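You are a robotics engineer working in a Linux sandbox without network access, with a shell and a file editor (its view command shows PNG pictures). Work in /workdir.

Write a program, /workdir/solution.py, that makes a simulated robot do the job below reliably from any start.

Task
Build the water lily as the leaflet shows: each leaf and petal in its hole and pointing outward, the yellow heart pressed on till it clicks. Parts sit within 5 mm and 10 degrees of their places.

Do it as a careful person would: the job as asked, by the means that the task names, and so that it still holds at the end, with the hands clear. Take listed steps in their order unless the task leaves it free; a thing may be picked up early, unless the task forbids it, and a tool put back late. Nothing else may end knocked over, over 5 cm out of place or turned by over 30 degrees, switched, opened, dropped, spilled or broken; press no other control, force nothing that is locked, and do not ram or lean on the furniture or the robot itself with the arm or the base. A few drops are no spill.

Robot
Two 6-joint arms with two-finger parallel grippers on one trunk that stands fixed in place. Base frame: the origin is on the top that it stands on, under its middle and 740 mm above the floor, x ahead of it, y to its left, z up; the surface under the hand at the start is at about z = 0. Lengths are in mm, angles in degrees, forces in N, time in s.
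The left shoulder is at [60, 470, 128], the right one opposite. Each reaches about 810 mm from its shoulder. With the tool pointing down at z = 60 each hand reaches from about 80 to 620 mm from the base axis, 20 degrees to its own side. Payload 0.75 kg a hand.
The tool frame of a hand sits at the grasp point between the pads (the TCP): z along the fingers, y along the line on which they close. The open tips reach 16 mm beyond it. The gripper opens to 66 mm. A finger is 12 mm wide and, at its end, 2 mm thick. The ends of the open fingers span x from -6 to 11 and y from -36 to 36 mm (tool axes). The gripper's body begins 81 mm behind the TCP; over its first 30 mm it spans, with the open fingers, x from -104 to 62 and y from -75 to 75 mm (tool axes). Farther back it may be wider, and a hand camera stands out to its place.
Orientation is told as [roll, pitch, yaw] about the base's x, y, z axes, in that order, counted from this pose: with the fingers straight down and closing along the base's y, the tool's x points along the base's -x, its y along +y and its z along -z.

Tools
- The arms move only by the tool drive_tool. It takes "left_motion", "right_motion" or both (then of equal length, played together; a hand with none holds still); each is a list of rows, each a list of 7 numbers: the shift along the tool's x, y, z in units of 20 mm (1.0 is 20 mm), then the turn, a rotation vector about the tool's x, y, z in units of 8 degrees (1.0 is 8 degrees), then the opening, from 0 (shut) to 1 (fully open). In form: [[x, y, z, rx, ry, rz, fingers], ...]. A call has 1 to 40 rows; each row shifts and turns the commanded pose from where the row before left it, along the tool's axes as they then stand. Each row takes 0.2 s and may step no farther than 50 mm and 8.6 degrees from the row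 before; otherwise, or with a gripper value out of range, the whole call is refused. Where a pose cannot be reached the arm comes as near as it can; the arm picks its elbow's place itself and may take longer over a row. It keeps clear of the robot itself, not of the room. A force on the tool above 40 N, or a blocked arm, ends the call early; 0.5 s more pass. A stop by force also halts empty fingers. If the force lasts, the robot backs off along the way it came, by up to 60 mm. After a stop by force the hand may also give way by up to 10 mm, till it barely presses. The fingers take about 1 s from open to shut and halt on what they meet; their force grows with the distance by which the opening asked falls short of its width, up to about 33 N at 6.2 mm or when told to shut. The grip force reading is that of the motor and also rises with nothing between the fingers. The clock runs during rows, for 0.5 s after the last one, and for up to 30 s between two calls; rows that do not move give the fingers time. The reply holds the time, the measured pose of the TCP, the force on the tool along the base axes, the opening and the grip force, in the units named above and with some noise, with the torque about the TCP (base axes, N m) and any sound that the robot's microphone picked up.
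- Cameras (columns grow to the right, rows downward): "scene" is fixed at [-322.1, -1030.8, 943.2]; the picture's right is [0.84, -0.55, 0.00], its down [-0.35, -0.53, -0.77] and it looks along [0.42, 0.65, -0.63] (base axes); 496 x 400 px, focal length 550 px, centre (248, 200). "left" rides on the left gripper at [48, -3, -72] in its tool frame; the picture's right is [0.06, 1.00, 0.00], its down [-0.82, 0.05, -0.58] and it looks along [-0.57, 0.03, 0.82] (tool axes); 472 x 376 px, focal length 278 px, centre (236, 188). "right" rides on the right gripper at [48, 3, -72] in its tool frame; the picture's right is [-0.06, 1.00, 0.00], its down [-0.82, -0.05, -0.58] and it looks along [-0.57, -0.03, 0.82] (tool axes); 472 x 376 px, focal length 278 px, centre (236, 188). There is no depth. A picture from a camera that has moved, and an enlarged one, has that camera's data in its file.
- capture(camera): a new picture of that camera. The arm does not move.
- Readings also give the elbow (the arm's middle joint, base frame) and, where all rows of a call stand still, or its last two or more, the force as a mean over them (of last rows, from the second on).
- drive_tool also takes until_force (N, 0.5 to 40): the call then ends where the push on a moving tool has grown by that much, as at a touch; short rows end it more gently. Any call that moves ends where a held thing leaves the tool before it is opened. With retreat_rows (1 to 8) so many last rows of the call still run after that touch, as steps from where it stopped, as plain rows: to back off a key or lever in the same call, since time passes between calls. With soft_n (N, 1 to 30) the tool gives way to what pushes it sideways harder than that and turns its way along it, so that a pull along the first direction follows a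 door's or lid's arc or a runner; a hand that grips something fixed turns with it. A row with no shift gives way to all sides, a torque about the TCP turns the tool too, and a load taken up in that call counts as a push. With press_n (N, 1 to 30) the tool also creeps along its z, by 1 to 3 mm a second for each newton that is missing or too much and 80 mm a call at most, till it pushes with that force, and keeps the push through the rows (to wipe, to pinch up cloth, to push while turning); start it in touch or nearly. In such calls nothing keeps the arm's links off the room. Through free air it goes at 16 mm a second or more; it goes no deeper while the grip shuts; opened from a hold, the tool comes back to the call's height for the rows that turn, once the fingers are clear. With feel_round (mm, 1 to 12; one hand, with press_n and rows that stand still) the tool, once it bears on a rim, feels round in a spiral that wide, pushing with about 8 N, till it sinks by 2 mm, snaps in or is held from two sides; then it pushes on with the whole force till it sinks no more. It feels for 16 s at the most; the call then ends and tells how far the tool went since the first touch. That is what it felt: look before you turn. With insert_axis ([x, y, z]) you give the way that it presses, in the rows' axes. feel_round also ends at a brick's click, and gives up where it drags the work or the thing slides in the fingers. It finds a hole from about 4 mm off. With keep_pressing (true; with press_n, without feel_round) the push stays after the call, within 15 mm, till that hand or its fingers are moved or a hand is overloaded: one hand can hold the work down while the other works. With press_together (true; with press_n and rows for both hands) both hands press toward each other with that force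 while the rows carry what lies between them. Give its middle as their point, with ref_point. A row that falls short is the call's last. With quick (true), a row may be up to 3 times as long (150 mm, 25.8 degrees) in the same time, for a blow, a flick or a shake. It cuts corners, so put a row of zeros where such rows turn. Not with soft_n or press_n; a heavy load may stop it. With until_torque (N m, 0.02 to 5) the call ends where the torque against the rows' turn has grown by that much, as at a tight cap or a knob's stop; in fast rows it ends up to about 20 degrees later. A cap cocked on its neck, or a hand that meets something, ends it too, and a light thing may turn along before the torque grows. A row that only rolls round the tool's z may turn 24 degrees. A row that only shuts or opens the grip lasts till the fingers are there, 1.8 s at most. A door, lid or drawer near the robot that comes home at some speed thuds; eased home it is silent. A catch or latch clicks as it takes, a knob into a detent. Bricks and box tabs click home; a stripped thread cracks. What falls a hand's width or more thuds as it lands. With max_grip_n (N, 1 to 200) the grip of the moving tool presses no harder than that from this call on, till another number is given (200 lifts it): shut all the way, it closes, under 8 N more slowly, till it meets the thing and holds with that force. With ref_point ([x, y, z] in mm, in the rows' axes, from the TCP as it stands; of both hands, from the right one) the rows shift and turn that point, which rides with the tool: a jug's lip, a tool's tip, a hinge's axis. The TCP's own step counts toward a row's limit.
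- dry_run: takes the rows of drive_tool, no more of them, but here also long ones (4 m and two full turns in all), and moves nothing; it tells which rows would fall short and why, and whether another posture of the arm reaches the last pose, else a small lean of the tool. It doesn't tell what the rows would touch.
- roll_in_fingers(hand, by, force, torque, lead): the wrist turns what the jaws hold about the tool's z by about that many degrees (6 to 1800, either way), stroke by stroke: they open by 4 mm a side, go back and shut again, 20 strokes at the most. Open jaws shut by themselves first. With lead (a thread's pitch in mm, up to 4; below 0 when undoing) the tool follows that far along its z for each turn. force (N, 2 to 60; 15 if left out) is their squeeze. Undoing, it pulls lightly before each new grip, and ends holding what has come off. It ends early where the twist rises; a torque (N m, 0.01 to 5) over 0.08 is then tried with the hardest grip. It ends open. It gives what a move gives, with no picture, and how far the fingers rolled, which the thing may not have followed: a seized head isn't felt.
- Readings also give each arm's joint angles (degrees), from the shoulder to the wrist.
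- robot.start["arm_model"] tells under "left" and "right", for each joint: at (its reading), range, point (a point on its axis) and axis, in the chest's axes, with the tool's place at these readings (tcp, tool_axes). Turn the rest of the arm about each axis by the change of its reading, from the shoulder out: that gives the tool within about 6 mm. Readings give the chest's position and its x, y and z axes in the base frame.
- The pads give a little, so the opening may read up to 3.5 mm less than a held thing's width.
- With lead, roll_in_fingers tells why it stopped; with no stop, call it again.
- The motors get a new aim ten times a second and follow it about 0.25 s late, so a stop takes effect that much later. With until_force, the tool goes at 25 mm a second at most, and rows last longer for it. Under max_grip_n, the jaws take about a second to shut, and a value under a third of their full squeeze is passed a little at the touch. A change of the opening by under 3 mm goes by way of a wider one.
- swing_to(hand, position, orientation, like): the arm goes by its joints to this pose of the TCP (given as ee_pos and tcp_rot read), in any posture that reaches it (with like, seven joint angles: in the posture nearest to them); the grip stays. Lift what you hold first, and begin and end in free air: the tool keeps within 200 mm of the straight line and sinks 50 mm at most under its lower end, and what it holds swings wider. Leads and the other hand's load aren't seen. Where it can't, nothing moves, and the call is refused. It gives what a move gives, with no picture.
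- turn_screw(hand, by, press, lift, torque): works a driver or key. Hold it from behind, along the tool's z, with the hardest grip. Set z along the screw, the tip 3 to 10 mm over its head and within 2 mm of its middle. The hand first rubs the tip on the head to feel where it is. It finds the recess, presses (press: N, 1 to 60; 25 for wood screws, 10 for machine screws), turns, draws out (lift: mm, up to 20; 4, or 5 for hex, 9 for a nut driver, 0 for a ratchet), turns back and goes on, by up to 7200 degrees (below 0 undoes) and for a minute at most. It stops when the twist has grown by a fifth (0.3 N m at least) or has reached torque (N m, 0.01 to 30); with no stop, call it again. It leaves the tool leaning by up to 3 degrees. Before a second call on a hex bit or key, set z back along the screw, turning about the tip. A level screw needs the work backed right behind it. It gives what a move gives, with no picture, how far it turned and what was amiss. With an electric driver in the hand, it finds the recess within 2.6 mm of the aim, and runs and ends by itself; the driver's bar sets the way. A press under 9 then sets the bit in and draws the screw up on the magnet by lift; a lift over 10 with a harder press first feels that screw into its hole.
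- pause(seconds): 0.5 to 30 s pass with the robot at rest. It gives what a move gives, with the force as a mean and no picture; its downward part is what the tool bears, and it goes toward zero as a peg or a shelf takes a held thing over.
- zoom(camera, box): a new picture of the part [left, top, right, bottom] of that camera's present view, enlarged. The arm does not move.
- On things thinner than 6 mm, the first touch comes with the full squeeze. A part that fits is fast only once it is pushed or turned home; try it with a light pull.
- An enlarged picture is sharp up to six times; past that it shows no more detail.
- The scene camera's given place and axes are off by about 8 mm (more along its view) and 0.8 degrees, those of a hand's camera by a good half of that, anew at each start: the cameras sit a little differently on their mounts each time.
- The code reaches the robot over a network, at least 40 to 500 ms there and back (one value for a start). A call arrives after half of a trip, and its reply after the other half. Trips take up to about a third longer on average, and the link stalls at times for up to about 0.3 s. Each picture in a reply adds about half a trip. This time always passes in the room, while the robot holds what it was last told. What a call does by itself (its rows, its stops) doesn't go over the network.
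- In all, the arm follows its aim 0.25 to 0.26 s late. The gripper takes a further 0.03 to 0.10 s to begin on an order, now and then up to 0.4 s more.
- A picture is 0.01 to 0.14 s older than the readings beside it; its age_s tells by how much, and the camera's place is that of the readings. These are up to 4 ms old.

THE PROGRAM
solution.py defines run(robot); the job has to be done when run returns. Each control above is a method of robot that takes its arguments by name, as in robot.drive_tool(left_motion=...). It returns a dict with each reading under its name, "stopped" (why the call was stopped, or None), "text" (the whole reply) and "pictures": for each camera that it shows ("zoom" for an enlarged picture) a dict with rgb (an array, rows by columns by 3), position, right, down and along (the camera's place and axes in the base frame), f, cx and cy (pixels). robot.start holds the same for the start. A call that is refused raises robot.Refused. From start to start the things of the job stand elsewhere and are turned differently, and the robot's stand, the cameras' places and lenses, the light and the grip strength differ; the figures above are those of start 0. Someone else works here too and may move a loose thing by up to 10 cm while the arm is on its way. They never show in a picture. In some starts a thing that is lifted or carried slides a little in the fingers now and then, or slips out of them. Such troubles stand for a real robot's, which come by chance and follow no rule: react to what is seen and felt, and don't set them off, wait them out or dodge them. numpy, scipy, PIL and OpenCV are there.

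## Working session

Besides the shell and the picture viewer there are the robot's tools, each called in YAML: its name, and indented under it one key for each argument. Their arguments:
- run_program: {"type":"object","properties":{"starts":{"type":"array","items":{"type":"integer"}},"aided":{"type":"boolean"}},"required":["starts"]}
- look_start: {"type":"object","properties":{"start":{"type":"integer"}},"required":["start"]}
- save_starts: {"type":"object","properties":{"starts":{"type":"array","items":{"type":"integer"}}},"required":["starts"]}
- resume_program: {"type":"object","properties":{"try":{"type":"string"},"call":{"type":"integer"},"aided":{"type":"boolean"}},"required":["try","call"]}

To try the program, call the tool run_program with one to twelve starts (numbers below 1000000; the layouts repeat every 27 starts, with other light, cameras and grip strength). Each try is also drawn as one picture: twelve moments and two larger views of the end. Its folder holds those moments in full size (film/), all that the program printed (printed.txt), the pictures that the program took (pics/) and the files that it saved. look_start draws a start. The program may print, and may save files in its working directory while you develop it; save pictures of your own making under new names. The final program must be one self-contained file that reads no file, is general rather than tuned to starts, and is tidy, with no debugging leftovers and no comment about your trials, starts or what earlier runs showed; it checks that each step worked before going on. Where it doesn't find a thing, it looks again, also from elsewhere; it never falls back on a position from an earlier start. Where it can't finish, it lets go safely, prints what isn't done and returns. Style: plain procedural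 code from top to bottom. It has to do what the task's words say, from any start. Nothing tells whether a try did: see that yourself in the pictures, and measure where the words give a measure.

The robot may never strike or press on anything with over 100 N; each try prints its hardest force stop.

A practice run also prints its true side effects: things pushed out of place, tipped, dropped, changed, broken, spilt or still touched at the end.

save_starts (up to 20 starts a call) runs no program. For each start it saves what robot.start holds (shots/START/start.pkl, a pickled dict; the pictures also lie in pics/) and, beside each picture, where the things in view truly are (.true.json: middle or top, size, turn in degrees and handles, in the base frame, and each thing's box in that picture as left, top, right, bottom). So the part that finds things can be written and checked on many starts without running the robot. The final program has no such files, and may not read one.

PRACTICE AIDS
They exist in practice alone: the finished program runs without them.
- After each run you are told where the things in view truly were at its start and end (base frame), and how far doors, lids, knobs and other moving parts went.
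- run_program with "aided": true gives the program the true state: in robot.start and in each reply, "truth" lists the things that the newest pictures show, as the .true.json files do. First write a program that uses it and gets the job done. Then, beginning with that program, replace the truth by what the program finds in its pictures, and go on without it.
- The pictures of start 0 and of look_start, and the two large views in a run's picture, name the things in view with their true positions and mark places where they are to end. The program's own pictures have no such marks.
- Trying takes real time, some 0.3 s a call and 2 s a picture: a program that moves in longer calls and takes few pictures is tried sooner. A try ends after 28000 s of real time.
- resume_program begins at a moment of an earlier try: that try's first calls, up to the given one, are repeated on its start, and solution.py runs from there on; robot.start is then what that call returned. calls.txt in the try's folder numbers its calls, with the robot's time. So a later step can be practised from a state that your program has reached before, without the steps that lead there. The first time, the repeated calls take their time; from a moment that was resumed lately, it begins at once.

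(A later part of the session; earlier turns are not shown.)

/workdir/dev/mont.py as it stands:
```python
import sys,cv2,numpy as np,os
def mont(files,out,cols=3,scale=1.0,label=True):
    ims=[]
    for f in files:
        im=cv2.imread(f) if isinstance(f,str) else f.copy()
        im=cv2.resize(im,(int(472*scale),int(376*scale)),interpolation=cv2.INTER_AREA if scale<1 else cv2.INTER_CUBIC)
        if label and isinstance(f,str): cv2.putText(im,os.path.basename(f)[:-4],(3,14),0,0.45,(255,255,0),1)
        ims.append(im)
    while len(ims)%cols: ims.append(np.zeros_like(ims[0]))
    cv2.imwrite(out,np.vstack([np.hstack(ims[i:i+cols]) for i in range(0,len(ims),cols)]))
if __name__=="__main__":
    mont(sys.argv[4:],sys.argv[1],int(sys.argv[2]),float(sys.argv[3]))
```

```bash
cd /workdir; cat src/f_motion.py src/g_look.py src/h_calib.py
```

```text
# ---------------------------------------------------------------- moving

FULL_OPENING, BLANKET = 66.0, 72.0
ROW_UNITS = np.array([20, 20, 20, 8, 8, 8])
SOFTNESS = np.array([1.33, 0.22, 0.25, 0.73, 1.55, 5.5])  # Degrees that each joint gives to 1 N m.


class Setback(Exception):
    """A step that did not work."""


def read_arms(job, reply):
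    for arm in job.arms:
        tool = pose(turn("xyz", reply[arm.name + "_tcp_rot"]) @ DOWN, reply[arm.name + "_ee_pos"])
        arm.joints, arm.opening = solve_joints(arm.shoulder, tool), reply[arm.name + "_opening"]


def anchor(job, arm):
    """Gives the arm an absolute command where it stands, since rows only add to the last command."""
    tool = links(arm.shoulder, arm.joints - sag_and_friction(arm.joints)[0])[-1]
    angles = Rotation.from_matrix(tool[:3, :3] @ DOWN).as_euler("xyz", degrees=True)
    try:
        read_arms(job, job.robot.swing_to(hand=arm.name, position=tool[:3, 3].tolist(), orientation=angles.tolist()))
        arm.command, arm.trim = tool, np.zeros(6)
    except job.robot.Refused:
        pass


def play(job, arm, aims, **options):
    """Commands these joint angles, one set a row."""
    tools = np.concatenate([[arm.command], links(arm.shoulder, aims)[-1]])
    steps = to_step(inverse(tools[:-1]) @ tools[1:])
    rows = np.c_[steps / ROW_UNITS, np.full(len(steps), np.clip(arm.grip / FULL_OPENING, 0, 1))]
    for first in range(0, len(rows), 40):
        reply = job.robot.drive_tool(**{arm.name + "_motion": rows[first:first + 40].tolist()}, **options)
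        read_arms(job, reply)
        arm.command = tools[:first + 41][-1]
        if reply["stopped"] or any("out of reach" in key for key in reply):
            arm.command = links(arm.shoulder, arm.joints - sag_and_friction(arm.joints)[0])[-1]
            raise Setback(f"the {arm.name} arm stopped short: {reply['stopped'] or 'out of reach'}")
    return reply


def follow(job, arm, path):
    """Runs through joint angles, leading each joint by its sag and friction, and ends at ease."""
    path = np.vstack([path, path[-1:], path[-1:]])
    sag, friction = sag_and_friction(path)
    ways = np.clip(np.diff(path, axis=0, prepend=[arm.joints]) * len(path) / 0.1, -1, 1)
    ways[-2] = ways[-3]
    return play(job, arm, path - sag + arm.trim + ways * friction)


def spaced(arm, path, stride):
    """A fine path cut into rows of up to this many mm, eased at both ends."""
    tools = tool_pose(arm, path)
    steps = to_step(inverse(tools[:-1]) @ tools[1:])
    run = np.r_[0, np.cumsum(np.maximum(length(steps[:, :3]) / stride, length(steps[:, 3:]) / min(stride, 6)) + 1e-6)]
    count = int(run[-1] + 2.5)
    speeds = np.minimum(np.minimum(np.arange(count) / 2 + 0.5, np.arange(count)[::-1] / 3 + 0.33), 1)
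    return np.stack([np.interp(np.cumsum(speeds) / speeds.sum() * run[-1], run, joint) for joint in path.T], 1)


def go_straight(job, arm, *tools, stride=12.0):
    """Takes the tool through these poses on straight lines."""
    line = [tool_pose(arm)]
    for tool in tools:
        start = line[-1]
        line += [start @ from_step(to_step(inverse(start) @ tool) * share) for share in np.arange(1, 11) / 10]
    path = np.clip(joints_for(arm, np.array(line)), JOINT_LOW - 2, JOINT_HIGH + 2)
    return follow(job, arm, spaced(arm, path, stride))


def travel(job, arm, goal):
    """Takes the arm to a posture through free air, rearing up on the way as far as it has to."""
    solids, share = airspace(job), np.linspace(0, 1, 41)[:, None]
    hump = np.minimum(5 * np.minimum(share, 1 - share), 1)
    direct = arm.joints + (goal - arm.joints) * share
    paths = np.clip([direct + hump * [0, -rear, fold * rear, 0, 0, 0] for rear in (0, 4, 10, 20, 35, 50)
                     for fold in (0.3, 1)], JOINT_LOW - 2, JOINT_HIGH + 2)
    gap = arm_gap(solids, arm, paths)
    wanted = np.minimum(np.where(share < 0.5, gap[0, 0], gap[0, -1]) - 3, 12) * (1 - hump) + 12 * hump
    follow(job, arm, spaced(arm, paths[np.argmin(np.maximum(wanted.T - gap, 0).sum(1))], 36))


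def settle(job, arm, tool, point=FINGER_TIP, within=(0.5, 0.5, 0.6)):
    """Nudges the arm till a point of the tool is where this pose puts it; the wrist does the last bit."""
    for _ in range(8):
        miss = moved(tool, point) - moved(tool_pose(arm), point)
        change = joints_for(arm, tool) - arm.joints
        if length(miss / within) < 1 and length(to_step(inverse(tool) @ tool_pose(arm))[3:]) < 1:
            break
        lever = levers(arm, arm.joints, point) / np.array(within)[:, None]
        moving = (abs(change) > 0.35) | [False, abs(miss[2]) > 0.6 * within[2], False, True, True, False]
        change[~moving] = 0
        change[moving] += np.linalg.solve(lever[:, moving].T @ lever[:, moving] + np.eye(moving.sum()),
                                          lever[:, moving].T @ (miss / within - lever @ change))
        goal = arm.joints + change
        follow(job, arm, goal[None])
        arm.trim += 0.5 * np.clip(goal - arm.joints, -0.5, 0.5)


def set_grip(job, arm, opening, **options):
    arm.grip = opening
    return play(job, arm, np.tile(solve_joints(arm.shoulder, arm.command), (3, 1)), **options)


def park(job, arm):
    """Folds the arm up over its own base."""
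    rest = np.array([np.sign(arm.shoulder[1]) * 25, -50, 125, 0, 85, 0])
    if abs(arm.joints - rest).max() > 5:
        travel(job, arm, rest)


def take_turn(job, arm):
    for other in job.arms:
        if other is not arm:
            park(job, other)


# ---------------------------------------------------------------- looking with the hands

def colour_cast(picture):
    """How much redder and yellower than plain wood the table looks to this camera."""
    rgb = picture["rgb"].reshape(-1, 3) + 10.0
    wood = rgb[(rgb[:, 0] > 1.08 * rgb[:, 1]) & (rgb[:, 1] > 1.15 * rgb[:, 2]) & (rgb[:, 0] > 100) & (rgb[:, 0] < 245)]
    return np.median(np.log(wood[:, :2] / wood[:, 1:]), 0) - (0.2, 0.3) if len(wood) > 2000 else np.zeros(2)


def start_arm(robot, name, shoulder):
    """An arm's record, with its camera's mount measured from the fingers in its first picture."""
    picture, opening = robot.start["pictures"][name], robot.start[name + "_opening"]
    tool = pose(turn("xyz", robot.start[name + "_tcp_rot"]) @ DOWN, robot.start[name + "_ee_pos"])
    axes = Rotation.from_matrix(np.transpose([picture["right"], picture["down"], picture["along"]])).as_matrix()
    told = inverse(pose(axes, picture["position"])) @ tool
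    view, edges = make_view(picture, pose()), finger_edges(opening)
    points, tangents, weights = only(edges, edges[0][:, 2] > -5)
    fits = []
    for guess in pose(place=grid([0], [0], range(-12, 13, 4))) @ told:
        _, shifts = slide_over(view, moved(guess, points)[None], (tangents @ guess[:3, :3].T)[None], weights[None], 1, 14)
        fits.append(fit_edges([view], shift(*shifts[0]) @ guess, lambda eye: edges, (3, 3, 2, 2, 1, 1, 0.5),
                              told, (5, 5, 5, 0.4, 0.4, 0.4)))
    return Record(name=name, shoulder=np.array(shoulder, float), mount=inverse(best_fit(fits).pose),
                  errors=np.zeros(18), joints=solve_joints(shoulder, tool), command=tool, trim=np.zeros(6),
                  opening=opening, grip=FULL_OPENING, held=None, grasp=None, cast=colour_cast(picture))


def best_fit(fits):
    return max(fits, key=lambda fit: fit.share)


def hand_view(arm, picture):
    tool = tool_pose(arm)
    view = make_view(picture, tool @ camera_mount(arm))
    view.arm, view.joints = arm, arm.joints
    hide_fingers(view, tool, arm.opening)
    return view


def snap(job, arm, target=None, radius=0.0):
    """A picture from the hand; with a target, enlarged to show so many mm round it."""
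    if target is None:
        return hand_view(arm, job.robot.capture(camera=arm.name)["pictures"][arm.name])
    lens = job.robot.start["pictures"][arm.name]
    middle = np.array([lens["cx"], lens["cy"]])
    local = moved(inverse(tool_pose(arm) @ camera_mount(arm)), target)
    half = middle * np.clip(radius * lens["f"] / max(local[2], 1) / middle[1], 1 / 6, 1)
    at = np.clip(middle + local[:2] * lens["f"] / max(local[2], 1), half, 2 * middle - half)
    box = np.rint(np.r_[at - half, at + half]).astype(int).tolist()
    return hand_view(arm, job.robot.zoom(camera=arm.name, box=box)["pictures"]["zoom"])


def look_posture(job, arm, target, distance, side=UP, roll=None):
    """The cost and joints of the easiest posture that looks at a target, from about the given side."""
    spins = turn("ZYZ", grid(range(0, 360, 30), (1, 12, 24, 36, 48), range(0, 360, 30))) @ turn("x", 180)
    cameras = np.concatenate([pose(spins, target - spins[:, :, 2] * distance * far) for far in (1, 1.3)])
    joints = joints_for(arm, cameras @ inverse(camera_mount(arm)))
    near = arm.joints if roll is None else np.r_[arm.joints[:5], roll]
    cost = (strain(joints) + (angle(-cameras[:, :3, 2], side) / 14) ** 2 + length(joints - near) / 60
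            + 5 * (length(cameras[:, :3, 3] - target) / distance - 1))
    order = np.argsort(cost)[:200]
    cost = cost[order] + np.where(arm_gap(airspace(job), arm, joints[order]) > 15, 0, np.inf)
    return cost.min(), joints[order[cost.argmin()]]


def look_at(job, arm, target, distance, side=UP, roll=None):
    cost, joints = look_posture(job, arm, np.array(target, float), distance, side, roll)
    if np.isinf(cost):
        raise Setback(f"the {arm.name} hand cannot look at {np.round(target)}")
    take_turn(job, arm)
    travel(job, arm, joints)


# ---------------------------------------------------------------- calibrating the arms
# The pad and the boards lie flat on the table, so seeing them from several postures tells each
# arm's errors: six joint offsets, six of its base and six of its camera's mount.

ERROR_SPREAD = np.array([1, 1, 1, 3, 3, 3, 8, 8, 1.5, 0.4, 0.4, 0.4, 0.4, 0.2, 0.5, 0.4, 0.4, 0.4])
SIGHTING_NOISE = np.array([0.3, 0.3, 0.4, 0.15, 0.15, 0.1])


def adjust(job):
    """Fits the arms' errors and the fixtures' places to all sightings. Gives the misfit that is left."""
    marks = list({id(sighting.mark): sighting.mark for sighting in job.sightings}.values())

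    def misfits(values):
        for mark, place in zip(marks, values[36:].reshape(-1, 3)):
            mark.place, mark.pose = place, flat_pose(*place)
        rows = []
        for arm, errors in zip(job.arms, values[:36].reshape(2, 18)):
            arm.errors = errors
            rows.append(errors / ERROR_SPREAD)
            own = [sighting for sighting in job.sightings if sighting.arm is arm]
            if own:
                seen = tool_pose(arm, np.array([s.joints for s in own])) @ camera_mount(arm) @ [s.seen for s in own]
                steps = to_step(inverse([s.mark.pose for s in own]) @ seen)
                rows += [s.weight @ step for s, step in zip(own, steps)]
        return np.concatenate(rows)

    start = np.concatenate([arm.errors for arm in job.arms] + [mark.place for mark in marks])
    return np.square(misfits(least_squares(misfits, start, method="lm", ftol=1e-4).x)).sum()


def note_sighting(job, name, view, fit):
    """Adds a sighting; where it disagrees with the earlier ones, the thing has been moved."""
    fresh = Record(place=np.r_[fit.pose[:2, 3], heading(fit.pose[:3, 0])])
    spread = np.diag(SIGHTING_NOISE ** 2) + inverse(fit.firmness + 1e-3 * np.eye(6))
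    sighting = Record(arm=view.arm, joints=view.joints, seen=inverse(view.camera) @ fit.pose,
                      weight=inverse(np.linalg.cholesky(spread)), mark=job.marks.get(name, fresh))
    job.sightings.append(sighting)
    misfit = adjust(job)
    if misfit > job.misfit + 40:
        sighting.mark = fresh
        misfit = adjust(job)
    job.marks[name], job.misfit = sighting.mark, misfit
    job.fixtures.update({name: mark.pose for name, mark in job.marks.items()})


def fixture_edges(job, name):
    return pad_edges(job.filled) if name == "pad" else board_edges(name)


def search_fixture(view, edges, guess, yaws, reach):
    """Searches a view for the pad or a board near a guessed pose."""
    ray = unit(guess[:3, 3] - view.camera[:3, 3])
    guesses, sets = [], []
    for frame in guess @ pose(turn("z", yaws)):
        points, tangents, weights = edges(moved(inverse(frame), view.camera[:3, 3]))
        some = np.linspace(0, len(points) - 1, 150).astype(int)
        for depth in np.linspace(-0.4, 0.4, 5) * reach:
            guesses.append(shift(*ray * depth) @ frame)
            sets.append((moved(guesses[-1], points[some]), tangents[some] @ frame[:3, :3].T, weights[some]))
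    scores, shifts = slide_over(view, *map(np.array, zip(*sets)), 2.5, reach)
    starts = [shift(*shifts[i]) @ guesses[i] for i in np.argsort(-scores)[:8]]
    return best_fit(fit_edges([view], start, edges, (6, 6, 4, 4, 3, 2, 2, 1, 1, 0.5, 0.5), slack=(30, 30, 30, 4, 4, 4))
                    for start in starts)
```

```bash
cd /workdir; cat src/i_survey.py src/j_parts.py; cat dev/build.py dev/common.py dev/fake.py
```

```text
# ---------------------------------------------------------------- surveying the table

TABLE_CORE = Record(near=-40, far=560, right=-570, left=595)  # What is table before its edges are seen.


def colours(view):
    """Which pixels show wood, something grey, or the colour of each kind of part."""
    if not view.colours:
        logs, glare = np.log(view.rgb + 10), view.rgb[..., 0] > 235
        red, yellow = np.moveaxis(logs[..., :2] - logs[..., 1:] - view.arm.cast * ~glare[..., None], -1, 0)
        size = int(48 * view.f / max(view.camera[2, 3], 100))
        lighter = cv2.morphologyEx(logs, cv2.MORPH_TOPHAT, np.ones((size, size)))
        cream = (yellow - 2.2 * red > 0.12) & (yellow > 0.18) & ~glare
        white = (red < 0.1) & (yellow < 0.17) & (lighter[..., 2] > 0.12) & (glare | (lighter[..., 1] > 0.2))
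        view.colours.update({
            "wood": (yellow > 0.15) & (glare | (red + yellow > 0.36)) & (red < 0.4),
            "grey": (abs(red) < 0.16) & (yellow < 0.08 + 0.5 * red) & (view.rgb[..., 1] > 60),
            "leaf": (red < -0.13) & (yellow - red > 0.25), "large petal": (red > 0.15) & (yellow < -0.08),
            "small petal": (cream | white) & (red > -0.035) & (yellow < 0.65) & (yellow > -0.08),
            "heart": (yellow > 0.5) & (yellow > 1.8 * red + 0.3) & (red > -0.1)})
    return view.colours


def seen_share(views, colour, points):
    """The share of the views that show this colour at each point, and how many have it in sight."""
    hits, count = np.zeros(points.shape[:-1]), np.zeros(points.shape[:-1])
    for view in views:
        pixel = pixels(view, points)
        seen = in_sight(view, pixel) & (length(points - view.camera[:3, 3]) < 560)
        col, row = np.rint(pixel[seen]).astype(int).T
        hits[seen] += colours(view)[colour][row, col]
        count += seen
    return hits / np.maximum(count, 1), count


def table_cells(size, z):
    xs, ys = np.arange(-160, 760, size), np.arange(-900, 900, size)
    return grid(xs, ys, [z]).reshape(len(xs), len(ys), 3)


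def peak(cells, values):
    return cells[np.unravel_index(values.argmax(), values.shape)]


def on_table(job, points, margin=0.0):
    low, high = np.array([[job.table.near, job.table.right], [job.table.far, job.table.left]])
    return ((points[..., :2] > low + margin) & (points[..., :2] < high - margin)).all(-1)


def survey(job, middle=(300, 0), half=(340, 720), distance=350):
    """Takes pictures from above till they cover this part of the table."""
    cells, views = table_cells(20, 0), []
    wanted = (abs(cells[..., :2] - middle) < half).all(-1) & on_table(job, cells, -100)
    for arm in job.arms:
        wanted &= length(cells[..., :2] - arm.shoulder[:2]) > 115
    for arm in sorted(job.arms, key=lambda arm: arm.joints[1], reverse=True):
        unseen = wanted & (cells[..., 1] * arm.shoulder[1] >= 0)
        while cv2.blur(unseen * 1.0, (3, 3)).max() > 0.6:
            target = peak(cells, cv2.GaussianBlur(unseen * 1.0, (0, 0), 4) * unseen)
            unseen &= length(cells - target) > 50
            if look_at(job, [arm], target, distance):
                views.append(snap(job, arm))
                unseen &= seen_share(views[-1:], "wood", cells)[1] == 0
    return views


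def measure_table(job, views):
    """Finds the table's edges; walls may rise behind the far one and the left one."""
    cells = table_cells(10, 0)
    share, count = seen_share(views, "wood", cells)
    votes = (share - 0.3) * (count > 0)
    xs, ys = cells[:, 0, 0], cells[0, :, 1]
    along_y = np.cumsum(votes[(xs > 180) & (xs < 550)].sum(0)) - 1e-6 * ys
    along_x = np.cumsum(votes[:, along_y.argmin():along_y.argmax()].sum(1)) - 1e-6 * xs
    job.table = Record(near=min(xs[along_x.argmin()], TABLE_CORE.near), far=max(xs[along_x.argmax()], TABLE_CORE.far),
                       right=min(ys[along_y.argmin()], TABLE_CORE.right), left=max(ys[along_y.argmax()], TABLE_CORE.left))


def find_leaflet(job, views):
    """Finds the place where the leaflet's lower edge and sides part the wood from the paper."""
    (high, wide), steps = LEAFLET_HALF, np.linspace(-0.95, 0.95, 10)
    inside, outside = (np.vstack([moved(LEAFLET_FACE, grid((steps - 1) * high / 2, (-wide - margin, wide + margin), [0])),
                                  grid([-margin * (1 if margin > 0 else 0.5)], steps * wide, [max(-margin, 0)])])
                       for margin in (-8, 8))
    best = np.array([job.table.far - 170, 0, 0])
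    for spans, sizes in (((110, 500, 15), (11, 20, 5)), ((12, 24, 4), (3, 4, 1))):
        places = best + grid(*(np.arange(-span, span + 1, size) for span, size in zip(spans, sizes)))
        frames = pose(turn("z", places[:, 2]), places * [1, 1, 0])
        score = 0
        for points, sign in ((outside, 1), (inside, -1)):
            share, count = seen_share(views, "wood", moved(frames, points))
            score += sign * ((share - 0.5) * (count > 0)) @ np.repeat([1, 3], [20, 10])
        best = places[score.argmax()]
    job.fixtures["leaflet"] = flat_pose(*best)


def fixture_spots(job, views, colour, size, z):
    """Where on the table this colour fills the most of a square of this size, best first."""
    cells = table_cells(10, z)
    filling = cv2.blur(seen_share(views, colour, cells)[0] * on_table(job, cells) * (cells[..., 0] < job.table.far - 70),
                       (size // 10,) * 2, borderType=cv2.BORDER_CONSTANT)
    while filling.max() > 0.2:
        spot = peak(cells, filling)
        filling[length(cells - spot) < 0.9 * size] = 0
        yield spot


# ---------------------------------------------------------------- finding how a part lies

@lru_cache
def aspects(kind):
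    """The part as seen from all sides, each in a frame at its middle whose z points to the eye."""
    heights = np.linspace(-0.995, 0.995, 40 if kind == "heart" else 220)
    around = np.arange(len(heights)) * (0 if kind == "heart" else 137.508)
    frames, sets = [], []
    for axes in turn("ZY", np.c_[around, np.degrees(np.arccos(heights))]):
        points, tangents, weights = part_edges(kind)(part_middle(kind) + 200 * axes[:, 2])
        some = np.linspace(0, len(points) - 1, 60).astype(int)
        frames.append(inverse(pose(axes, part_middle(kind))))
        sets.append((moved(frames[-1], points[some]), tangents[some] @ axes, weights[some]))
    return np.array(frames), *map(np.array, zip(*sets))


def part_middle(kind):
    return part_points(kind).mean(0)


def search_part(view, kind, middle, count=14):
    """The poses in which a part near this point fits the view best."""
    frames, points, tangents, weights = aspects(kind)
    spins = pose(aligning(UP, view.camera[:3, 3] - middle) @ turn("z", np.arange(0, 360, 8)), middle)[:, None]
    guesses = (spins @ frames).reshape(-1, 4, 4)
    points, tangents = moved(spins, points), tangents @ np.swapaxes(spins[..., :3, :3], -1, -2)
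    scores, shifts = slide_over(view, points.reshape(len(guesses), -1, 3), tangents.reshape(len(guesses), -1, 3),
                                np.tile(weights, (len(spins), 1)), 1.5, 20)
    guesses, chosen = pose(place=shifts) @ guesses, []
    for guess in guesses[np.argsort(-scores)[:300]]:
        if len(chosen) < count and all(np.sum(guess[:3, :3] * other[:3, :3]) < 2.9 for other in chosen):
            chosen.append(guess)
    fits = [fit_edges([view], guess, part_edges(kind), (3, 3, 2, 2, 1.5, 1, 1), slack=(6, 6, 6, 20, 20, 20)) for guess in chosen]
    return sorted(fits, key=lambda fit: -fit.share)


def without_known(job, view):
    """A copy of the view in which the things already known are hidden."""
    view = Record(**{**vars(view), "hidden": view.hidden.copy()})
    bodies = [moved(part.pose, part_points(part.kind)) for part in job.parts]
    bodies += [moved(job.fixtures["pad"] @ sits, part_points(SEATS[seat][0])) for seat, sits in job.filled.items()]
    for body in bodies:
        hide(view, body, 1.5)
    return view


def best_clue(job, views, kind, tried):
    """The place where the views show most of this kind's colour that nothing known explains."""
    views = [without_known(job, view) for view in views]
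    scenery = [moved(job.fixtures["leaflet"] @ LEAFLET_FACE, grid((x, x + 50), (y, y + 70), [0]))
               for x, y in grid(*(np.arange(-half, half, size) for half, size in zip(LEAFLET_HALF, (50, 70))))]
    scenery += [moved(job.fixtures["leaflet"], grid((0, 195), (-210, 210), [0])), np.vstack([ring(42, z, 12) for z in (0, 45)])]
    if kind == "leaf":
        scenery.append(moved(job.fixtures["pad"], np.vstack([ring(PAD_RADIUS, z, 24) for z in (0, PAD_TOP)])))
    for view in views:
        for body in scenery:
            hide(view, body, 5)
    cells = table_cells(4, 14)
    share = seen_share(views, kind, cells)[0] * on_table(job, cells, 10)
    evidence = np.sqrt(cv2.GaussianBlur(share, (0, 0), 1.2) * cv2.GaussianBlur(share, (0, 0), 3))
    for spot in tried:
        evidence[length(cells - spot) < 20] = 0
    return peak(cells, evidence), evidence.max()


import glob,sys,re
t="".join(open(f).read().rstrip("\n")+"\n\n\n" for f in sorted(glob.glob('/workdir/src/[a-z]_*.py')))
t=re.sub(r'#(BLADES|END)\n','',t)
if len(sys.argv)<2: t="".join(l for l in t.splitlines(True) if '#DBG' not in l)
for f in sys.argv[1:]: t+=open(f).read()+"\n"
open('/workdir/solution.py','w').write(t.rstrip("\n")+"\n")
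import os
os.environ["OMP_NUM_THREADS"]=os.environ["OPENBLAS_NUM_THREADS"]="1"
import glob,pickle,sys,time,json
for _f in sorted(glob.glob('/workdir/src/[a-y]_*.py')): exec(compile(open(_f).read(),_f,'exec'))
from mont import mont
np.set_printoptions(precision=2,suppress=True,linewidth=200)
def cam_of(p):
    u,_,v=np.linalg.svd(np.array([p["right"],p["down"],p["along"]],float).T); return pose(u@v,p["position"])
def draw(view,items,scale=1):
    im=cv2.resize(np.clip(view.rgb[...,::-1],0,255).astype(np.uint8),None,fx=scale,fy=scale)
    cs,_=cv2.findContours(cv2.resize(view.hidden,None,fx=scale,fy=scale),cv2.RETR_LIST,cv2.CHAIN_APPROX_SIMPLE); cv2.drawContours(im,cs,-1,(0,160,255),1)
    for (T,e),col in zip(items,[(255,0,0),(0,0,255),(255,255,0)]*20):
        P=e(moved(inverse(T),view.camera[:3,3]))[0] if callable(e) else e
        for u in (pixels(view,moved(T,P))+.5)*scale-.5: cv2.circle(im,(int(round(u[0])),int(round(u[1]))),1,col,-1)
    return im
SH={"left":np.array([60.,470,128]),"right":np.array([60.,-470,128])}
def qof(r,h): return np.delete(r[h+"_joint angles"],2)*([-1,1,1,-1,1,-1] if h=="left" else 1)
def rpose(r,h): return pose(turn("xyz",r[h+"_tcp_rot"])@DOWN,r[h+"_ee_pos"])
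def mountfit(p,r,h):
    v=make_view(p,np.eye(4)); X=inverse(rpose(r,h))@cam_of(p); best=None; e=finger_edges(r[h+"_opening"])
    for dz in range(-12,13,4):
        T=shift(0,0,dz)@inverse(X); P,D,w=only(e,e[0][:,2]>-5)
        sc,sh=slide_over(v,moved(T,P)[None],(D@T[:3,:3].T)[None],w[None],1,14)
        f=fit_edges([v],shift(*sh[0])@T,lambda _:e,(3,3,2,2,1,1,.5),inverse(X),(5,5,5,.3,.3,.3))
        if best is None or f.share>best.share: best=f
    return inverse(best.pose)

def dec(p): return dict(p,rgb=cv2.imdecode(p['rgb'],1))
from common import *
class Fake:
    class Refused(Exception): pass
    def __init__(s,n):
        s.start=pickle.load(open(f'/workdir/shots/{n}/start.pkl','rb')); from layouts import truth; s.start['truth']=truth(n); s.T={h:rpose(s.start,h) for h in SH}; s.t=0
    def r(s):
        o=dict(stopped=None,text='',truth=s.start['truth'])
        for h in SH: o|={h+'_ee_pos':s.T[h][:3,3],h+'_tcp_rot':Rotation.from_matrix(s.T[h][:3,:3]@DOWN).as_euler('xyz',degrees=True),h+'_opening':66}
        return o
    def swing_to(s,hand,position,orientation): s.T[hand]=pose(turn('xyz',orientation)@DOWN,position); return s.r()
    def drive_tool(s,**k):
        for h in SH:
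            for row in k.get(h+'_motion',[]):
                st=np.array(row[:6])*ROW_UNITS; assert length(st[:3])<50 and length(st[3:])<8.6,st; s.T[h]=s.T[h]@from_step(st); s.t+=.2
        return s.r()
    def capture(s,camera): print(camera,round(s.t),s.T[camera][:3,3],solve_joints(SH[camera],s.T[camera]).round()); return dict(pictures={camera:s.start['pictures'][camera]},truth=s.start['truth'])
    def zoom(s,camera,box): return dict(pictures={'zoom':s.capture(camera)['pictures'][camera]},truth=s.start['truth'])
if __name__=="__main__":
    os.chdir('/workdir/tmp'); g={}; exec(compile(open('../solution.py').read(),'../solution.py','exec'),g); g['run'](Fake(int(sys.argv[1])))
```

```bash
cd /workdir; cat dev/x_survey.py dev/data9.py dev/label9.py dev/t_survey.py dev/layouts.py dev/mont.py
```

```text
import pickle
SURVEY=[(400,420),(330,660),(90,690),(370,170),(130,110),(30,270)]
def run(robot):
    job=Record(robot=robot,arms=[start_arm(robot,"left",(60,470,128)),start_arm(robot,"right",(60,-470,128))],fixtures={},filled=set(),parts=[])
    log=[]; truth={}
    def keep(tag,arm,r):
        p=dict(list(r["pictures"].values())[0]); p["rgb"]=cv2.imencode(".png",p["rgb"])[1]
        log.append(dict(tag=tag,hand=arm.name,joints=arm.joints,opening=arm.opening,pic=p,truth=r.get("truth"),mount=arm.mount))
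        for t in things(r): truth[t["name"]]=t
    def things(r): return r["truth"]["things"] if isinstance(r["truth"],dict) else r["truth"]
    for t in things(robot.start): truth[t["name"]]=t
    job.fixtures["leaflet"]=flat_pose(574,100,-90); LEAFLET_HALF[0]=400
    try:
        for arm in job.arms: anchor(job,arm)
        for arm in job.arms:
            for x,y in SURVEY:
                try: look_at(job,arm,(x,y*np.sign(arm.shoulder[1]),0),350)
                except Setback as e: print(e); continue
                keep("survey",arm,robot.capture(camera=arm.name))
        for arm in job.arms[::-1]:
            for name,roll,az in (("b",-120,0),("p",-100,90),("p",0,200),("b",10,120),("b",120,240),("p",110,300)):
                t=truth["lily pad" if name=="p" else "petal board" if arm.name=="left" else "leaf board"]
                try: look_at(job,arm,t["centre"],220,turn("ZY",[az,22])@UP,roll)
                except Setback as e: print(e); continue
                keep(name,arm,robot.capture(camera=arm.name))
        seen={}
        for l in log:
            for t in things(l):
                if t["name"] in ("lily leaf","large petal","small petal","lily heart"): seen[tuple(np.round(np.array(t["centre"])/5))]=t
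        rng=np.random.default_rng(0); n=0; its=[]
        for t in sorted(seen.values(),key=lambda t:-t["centre"][1]):
            if abs(t["tilt"]-{"lily leaf":20,"large petal":39,"small petal":60}.get(t["name"],99))<10 and t["centre"][2]<15 and rng.random()<.6: continue
            arm=job.arms[t["centre"][1]<0]; c=np.array(t["centre"],float); n+=1
            for side in (UP,turn("ZY",[rng.uniform(0,360),35])@UP):
                try: look_at(job,arm,c,200,side)
                except Setback as e: print(e); continue
                keep((n,t),arm,robot.zoom(camera=arm.name,box=[236-118,188-94,236+118,188+94]))
        print([(k,v["centre"],v["size"],v["yaw"]) for k,v in truth.items() if not any(s in k for s in("lily","petal","board"))])
    finally:
        pickle.dump(log,open("log.pkl","wb"))
from common import *
def things(l): return l["truth"]["things"] if isinstance(l["truth"],dict) else l["truth"]
STARTS=(108,111,114,116,117,118,119,120,121,123,127,134)
def load(s,cal=True):
    L=pickle.load(open(f'/workdir/runs/009_start{s}/log.pkl','rb'))
    arms=[Record(name=h,shoulder=SH[h],mount=[l for l in L if l['hand']==h][0]['mount'],errors=np.zeros(18),held=None,cast=colour_cast(dict(rgb=cv2.imread(f'/workdir/runs/009_start{s}/pics/000_{h}.png')[...,::-1])),opening=66) for h in SH]
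    job=Record(arms=arms,sightings=[],marks={},misfit=0,fixtures={},filled={},table=TABLE_CORE,parts=[])
    if cal:
        e,job.fixtures,job.W=pickle.load(open(f'/workdir/tmp/cal{s}.pkl','rb'))
        for a,x in zip(arms,e): a.errors=x
    return job,L
def view_of(job,l):
    a=job.arms[l['hand']=='right']; a.joints=l['joints']; a.opening=l['opening']; return hand_view(a,dec(l['pic']))
if __name__=="__main__":
  for s in map(int,sys.argv[1:]):
    job,L=load(s,False); T={}; o=[]; t0=time.time()
    for l in L:
        for t in things(l): T[t['name']]=t
        if l['tag'] in('b','p'):
            name='pad' if l['tag']=='p' else 'petal board' if l['hand']=='left' else 'leaf board'
            t=T['lily pad' if name=='pad' else name]; v=view_of(job,l)
            if name in job.fixtures: f=search_fixture(v,fixture_edges(job,name),job.fixtures[name],np.arange(-8,9,4),70)
            else: f=search_fixture(v,fixture_edges(job,name),flat_pose(t['centre'][0]+15,t['centre'][1]-15,0),np.arange(0,360,5),80)
            if f.share>.55: note_sighting(job,name,v,f)
            o.append('%s%.2f/%.0f'%(l['tag'],f.share,job.misfit))
    A=np.array([T['lily pad' if n=='pad' else n]['centre'][:2] for n in job.fixtures]); B=np.array([f[:2,3] for f in job.fixtures.values()])
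    r=least_squares(lambda x:(moved(flat_pose(*x),np.c_[A,0*A[:,0]])[:,:2]-B).ravel(),np.zeros(3))
    print(s,' '.join(o),len({id(x.mark) for x in job.sightings}),r.x,abs(r.fun).max().round(1),round(time.time()-t0))
    pickle.dump(([a.errors for a in job.arms],job.fixtures,flat_pose(*r.x)),open(f'/workdir/tmp/cal{s}.pkl','wb'))
from data9 import *
KIND={'lily leaf':'leaf','lily heart':'heart','large petal':'large petal','small petal':'small petal'}
if __name__=="__main__":
  for s in map(int,sys.argv[1:]):
    job,L=load(s); G={}; out=[]; t0=time.time()
    for i,l in enumerate(L):
        if not isinstance(l['tag'],str): G.setdefault(l['tag'][0],[]).append(i)
    for n,idx in G.items():
        t=L[idx[0]]['tag'][1]; kind=KIND[t['name']]; vs=[view_of(job,L[i]) for i in idx]; c=moved(job.W,np.array(t['centre']))+[0,0,3]
        fs=[fit_edges(vs,f.pose,part_edges(kind),(4,3,3,2,2,1,1,.6,.6)) for v in vs for f in search_part(v,kind,c)[:3]]
        f=best_fit(fs); out.append((kind,idx,f.pose,f.share,t))
    print(s,' '.join('%s%.2f(%d/%d)'%(k[:2],sh,angle(T[:3,2],UP),t['tilt']) for k,_,T,sh,t in out),round(time.time()-t0))
    pickle.dump(out,open(f'../tmp/lab{s}.pkl','wb'))
from data9 import *
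from label9 import KIND
for s in map(int,sys.argv[1:]):
    job,L=load(s,False); t0=time.time(); S=[l for l in L if l['tag']=='survey']; vs=[view_of(job,l) for l in S]
    sp=list(fixture_spots(job,vs,'leaf',150,15)); sb=list(fixture_spots(job,vs,'grey',230,8))
    job,L=load(s); vs=[view_of(job,l) for l in S]
    T={(t['name'],tuple(np.round(np.array(t['centre'])/7))):t for l in S for t in things(l)}
    print(s,'pad',[int(length(p[:2]-job.fixtures['pad'][:2,3])) for p in sp],'boards',[int(min(length(p[:2]-job.fixtures[n][:2,3]) for n in SOCKETS)) for p in sb],end=' ')
    measure_table(job,vs); find_leaflet(job,vs); f=inverse(job.W)@job.fixtures['leaflet']
    print(list(map(int,vars(job.table).values())),[t['centre'][:2] for t in T.values() if 'cork' in t['name']],moved(f,[96,0,0])[:2].round(),round(heading(f[:3,0])-90),[(t['centre'][:2],t['yaw']) for t in T.values() if 'leaflet' in t['name']],round(time.time()-t0,1))
    o=[]
    for kind,_,_,d in STEPS:
        tried=[]; C=np.array([moved(job.W,t['centre']) for t in T.values() if KIND.get(t['name'])==kind]).reshape(-1,3); o.append('|')
        for i in range(len(d)+2):
            spot,e=best_clue(job,vs,kind,tried); tried.append(spot)
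            if e<.05: break
            dist=length(C[:,:2]-spot[:2]).min(initial=99); o.append('%d%s'%(e*100,'' if dist<30 else 'x'))
            if dist<30:
                v=min((v for v in vs),key=lambda v:length(v.camera[:3,3]-spot)-300*in_sight(v,pixels(v,spot+ring(35,0,8))).mean())
                job.parts.append(Record(kind=kind,pose=search_part(without_known(job,v),kind,spot,5)[0].pose))
    print('   ',' '.join(o))
import json,glob
def truth(s):
    T={}
    for f in glob.glob(f'/workdir/shots/{s}/pics/*.true.json'):
        for t in json.load(open(f))['things']: T[(t['name'],tuple(t['centre']))]=t
    return sorted(T.values(),key=lambda t:t['name'])
if __name__=="__main__":
  for s in range(29):
    o=[]
    for t in truth(s):
        n={'lily pad':'PAD','lily leaf':'f','large petal':'L','small petal':'s','lily heart':'H','petal board':'PB','leaf board':'LB'}.get(t['name'])
        if n:
            std={'f':20,'L':39,'s':60}.get(n,0)
            o.append(f"{n}{t['centre'][0]:.0f},{t['centre'][1]:.0f}"+(f"/{t['tilt']}z{t['centre'][2]:.0f}" if abs(t['tilt']-std)>3 else ''))
    print(s,' '.join(o))
import sys,cv2,numpy as np,os
def mont(files,out,cols=3,scale=1.0,label=True):
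    ims=[]
    for f in files:
        im=cv2.imread(f) if isinstance(f,str) else f.copy()
        im=cv2.resize(im,(int(472*scale),int(376*scale)),interpolation=cv2.INTER_AREA if scale<1 else cv2.INTER_CUBIC)
        if label and isinstance(f,str): cv2.putText(im,os.path.basename(f)[:-4],(3,14),0,0.45,(255,255,0),1)
        ims.append(im)
    while len(ims)%cols: ims.append(np.zeros_like(ims[0]))
    cv2.imwrite(out,np.vstack([np.hstack(ims[i:i+cols]) for i in range(0,len(ims),cols)]))
if __name__=="__main__":
    mont(sys.argv[4:],sys.argv[1],int(sys.argv[2]),float(sys.argv[3]))
```

View /workdir/start0/pics/000_scene.png

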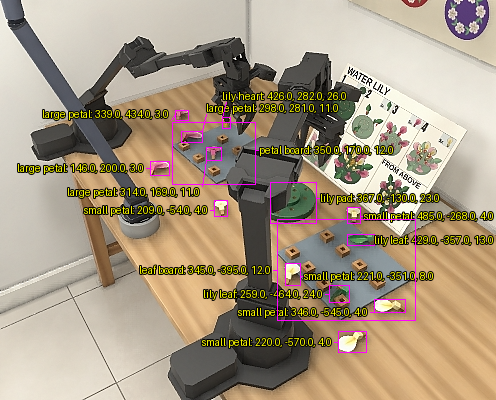

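```bash
cd /workdir/dev; python layouts.py | head -27; ls ../tmp | head -80; cat ../shots/0/pics/000_scene.true.json | head -c 1500
```

```text
0 L424,17/90z18 L314,169 L298,281 L146,200 L339,434 LB345,-395 H426,282 f259,-464/90z24 f429,-357 PAD367,-130 PB350,170 s209,-54 s346,-545 s221,-351/53z8 s485,-268 s220,-570
1 L273,381/27z18 L205,195 L442,271/33z7 L413,412 L349,254/47z8 LB345,-195 H143,303 f437,-47 f457,-174/13z8 f128,-224 PAD357,111 s363,-88/30z19 s204,-52 s436,-332/68z9 s315,-395 s201,-129
2 L266,440 L313,220 L400,321/57z14 L404,412/46z8 L166,172 LB295,-195 H350,144 f255,-85/31z10 f80,-103 f409,61 PAD193,40 s450,-88 s298,-322/68z9 s446,-290 s176,-198/53z8 s334,-297/44z20
3 L263,503/47z8 L156,200 L452,321 L420,511/46z8 L117,288 LB345,-195 H305,380 f261,76 f291,-181 f112,-285 PAD414,31 s320,173 s200,-212/146z12 s277,-374 s448,-134/53z8 s163,-51
4 L412,475 L66,338 L273,282/27z18 L309,371 L417,-9 LB345,-195 H435,543 f427,-352 f438,-151 f264,-381 PAD375,144 s182,177 s458,-60 s229,-55/53z8 s175,-291 s300,-66/68z9
5 L310,156/46z8 L95,227 L416,410 L435,176/33z7 L330,424 H329,251 f216,-461 f377,-343/6z20 f585,-290 PAD239,-3 PB345,275 s274,-156 s425,-147/53z8 s196,-337 s411,-231 s393,-417/53z8
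6 L178,324 L165,57 L142,163 L444,396 L219,453 LB345,-245 H417,184 f354,-245/29z13 f440,-375/28z9 f511,-173/174z12 PAD379,45 s170,-306 s280,-397/146z12 s311,-441 s247,-2 s199,-106
7 L443,333/33z7 L213,471 L148,51 L474,245/46z8 LB345,-295 H151,189 f447,-142 f355,-281/6z20 f447,-326/28z9 PAD324,43 PB345,275 s201,-92 s213,-388/53z8 s361,-121 s270,-319/43z21 s379,-430/53z8
8 L309,481/46z8 L78,338 L385,257/49z9 L281,360 L401,518/46z8 LB295,-195 H228,436 f170,-287/13z8 f92,-190 f359,-167/6z20 PAD317,117 s176,-137/90z20 s194,-21 s450,-203 s273,-127 s212,-215/43z21
9 L183,376/46z8 L117,293 L389,287/33z7 LB295,-145 H416,57 f163,179 f344,-259/37z10 f317,-155/90z24 PAD305,140 PB295,425 s265,-33/53z8 s380,-18/68z9 s192,38 s281,-324 s163,-236/53z8
10 L457,402/47z8 L317,611 L457,496/46z8 L196,184 L218,362/158z17 LB345,-145 H189,290 f177,-47 f214,-371 f304,-93 PAD364,159 s207,-203 s220,53 s443,-317 s467,-76/68z9 s290,-276/53z8
11 L187,240 L270,347 L379,197 L4,303 L378,319/3z31 LB295,-245 H262,192 f90,90 f251,-348/26z10 f455,-303/90z16 PAD334,41 s176,-83 s331,-454 s141,28 s175,-198/53z8 s380,-129/53z8
12 L467,469/90z21 L171,288 L478,351/46z8 L153,179 LB345,-195 H187,-70 f342,-92/6z20 f180,-174 f429,-167 PAD393,59 PB360,392 s250,23 s225,129 s368,-333/90z20 s322,-322/68z9
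13 L391,485 L286,190/90z26 L96,218 L478,86 L337,164/33z7 LB345,-295 f72,-186 f303,-497 f212,-175/28z9 PAD219,5 PB345,275 s405,-50 s355,65 s327,-325 s300,-141 s208,-245/53z8
14 L301,253 L409,303 L436,398 L428,637 LB345,-95 H393,186 f466,-16/28z9 f397,-291 f150,-62 PAD172,245 PB345,475 s395,-114/79z22 s185,59 s243,124 s349,59 s501,-78
15 L228,453 L464,324 L175,343 L476,127 L289,251/45z9 LB361,-208 H379,489 f364,110 f494,-125/90z16 f459,-229 PAD212,70 s362,-147/45z19 s313,-227/79z22 s157,-113 s168,-294 s431,16
16 L410,338/46z8 L396,265 L124,240 L404,469/46z8 L367,590 LB295,-145 H316,508 f271,-83 f384,-124 f-3,-136 PAD188,104 s346,-239 s374,29 s217,-167/42z21 s277,-265/83z16 s365,-321
17 L129,595 L231,524/48z11 L553,548 L344,563 L200,403 LB345,-95 H476,233 f192,217 f169,-70 f339,-274 PAD359,210 s495,-115 s468,39 s269,-273 s178,-210
18 L474,564/46z8 L301,391 L559,457 L109,591 L184,382 LB350,-95 H346,507 f187,282 f128,-38 f449,-125/31z10 PAD329,229 s172,210 s172,93 s179,-229 s380,-251 s328,-253
19 L328,326 L247,242/46z8 L398,466 L497,293/165z14 LB345,-195 H168,147 f321,-80/13z8 f409,-159 f168,-125 PAD339,81 s202,-3 s442,-256/53z8 s183,36 s293,-334/68z9 s337,-244
20 L386,529/46z8 L102,140 L299,455/27z18 L164,220 L260,493 LB295,-195 H330,-20 f99,-158 f300,-213/6z20 f440,-261 PAD345,145 s181,-315 s415,-32 s148,50 s177,-66/53z8 s259,-312/53z8
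21 L427,391/55z14 L187,385 L388,309 L202,485 LB336,-91 H256,280 f252,-288 f122,-19 f383,20/7z19 PAD352,150 s214,14/68z9 s185,139 s293,-64 s389,-250 s273,53/146z12
22 L145,158 L90,323 L183,-4 L381,393/27z18 L241,510 LB345,-195 H414,509 f192,-322 f248,92 f184,-77 PAD383,116 s491,-104 s470,-232 s326,-151 s281,-70/53z8
23 L238,520/46z8 L439,192 L494,329 L399,443 L356,364 LB345,-195 H80,316 f409,-27 f168,-109 f371,94 PAD191,113 s272,-48 s189,-300 s329,-174 s389,-346 s392,-79/68z9
24 L224,400/57z14 L343,281 L482,264 L187,108 L158,206 LB329,-268 f268,-288/36z15 f201,-68 f438,-84 PAD377,78 s413,-390/53z8 s227,-421 s217,-329/50z14 s145,-175 s329,-95
25 L141,85 L270,396/48z8 L21,216 L294,194 L467,392/46z8 LB345,-295 H239,86 f162,-228 f502,-240 f208,-220/90z16 PAD388,10 PB345,275 s208,-122 s456,-133 s454,-316/68z9 s256,-507
26 L249,458/28z17 L499,220 L134,324 L302,347 L144,199 LB345,-195 H332,595/76z12 f300,-235 f432,-169/13z8 f542,-370 PAD351,87 s182,-249 s209,-329 s212,-181/90z14 s174,-61 s425,-35
cal108.pkl
cal111.pkl
cal114.pkl
cal116.pkl
cal117.pkl
cal118.pkl
cal119.pkl
cal120.pkl
cal121.pkl
cal123.pkl
cal127.pkl
cal134.pkl
la.png
lab108.pkl
lab111.pkl
lab114.pkl
lab116.pkl
lab117.pkl
lab118.pkl
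lab119.pkl
lab120.pkl
lab121.pkl
lab123.pkl
lab127.pkl
lab134.pkl
large.png
le.png
leaf.png
log.pkl
m.png
m2.png
o1
o2
sm.png
small.png
top.txt
{"time_s": 0.0, "things": [{"name": "lily pad", "centre": [367.0, -130.0, 23.0], "size": [158.0, 158.0, 45.0], "yaw": -56.0, "tilt": 0, "foot_top_z": [0.0, 45.0], "box": [270, 182, 316, 223]}, {"name": "lily leaf", "centre": [259.0, -464.0, 24.0], "size": [34.0, 66.0, 28.0], "yaw": 11.0, "tilt": 90, "foot_top_z": [-2.0, 50.0], "box": [329, 285, 349, 302]}, {"name": "lily leaf", "centre": [429.0, -357.0, 13.0], "size": [34.0, 66.0, 28.0], "yaw": 37.0, "tilt": 20, "foot_top_z": [-12.0, 37.0], "box": [347, 234, 374, 245]}, {"name": "large petal", "centre": [424.0, 17.0, 18.0], "size": [46.0, 61.0, 44.0], "yaw": 125.0, "tilt": 90, "foot_top_z": [-15.0, 51.0]}, {"name": "large petal", "centre": [314.0, 169.0, 11.0], "size": [46.0, 61.0, 44.0], "yaw": -31.0, "tilt": 39, "foot_top_z": [-25.0, 48.0], "box": [206, 147, 221, 160]}, {"name": "large petal", "centre": [298.0, 281.0, 11.0], "size": [46.0, 61.0, 44.0], "yaw": -84.0, "tilt": 39, "foot_top_z": [-25.0, 48.0], "box": [181, 131, 202, 142]}, {"name": "large petal", "centre": [146.0, 200.0, 3.0], "size": [46.0, 61.0, 44.0], "yaw": -63.0, "tilt": 39, "foot_top_z": [-33.0, 40.0], "box": [150, 161, 169, 175]}, {"name": "large petal", "centre": [339.0, 434.0, 3.0], "size": [46.0, 61.0, 44.0], "yaw": -40.0, "tilt": 39, "foot_top_z": [-33.0, 40.0], "box": [175, 110, 188, 120]}, {"name": "small petal", "centre": [209.0, -54.0, 4.0], "size": [36.0, 41.0, 55.0], "yaw": -24.0, "tilt": 60, "foot_top_z": [-27.0, 36.0], "box": [214, 200, 227, 
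```

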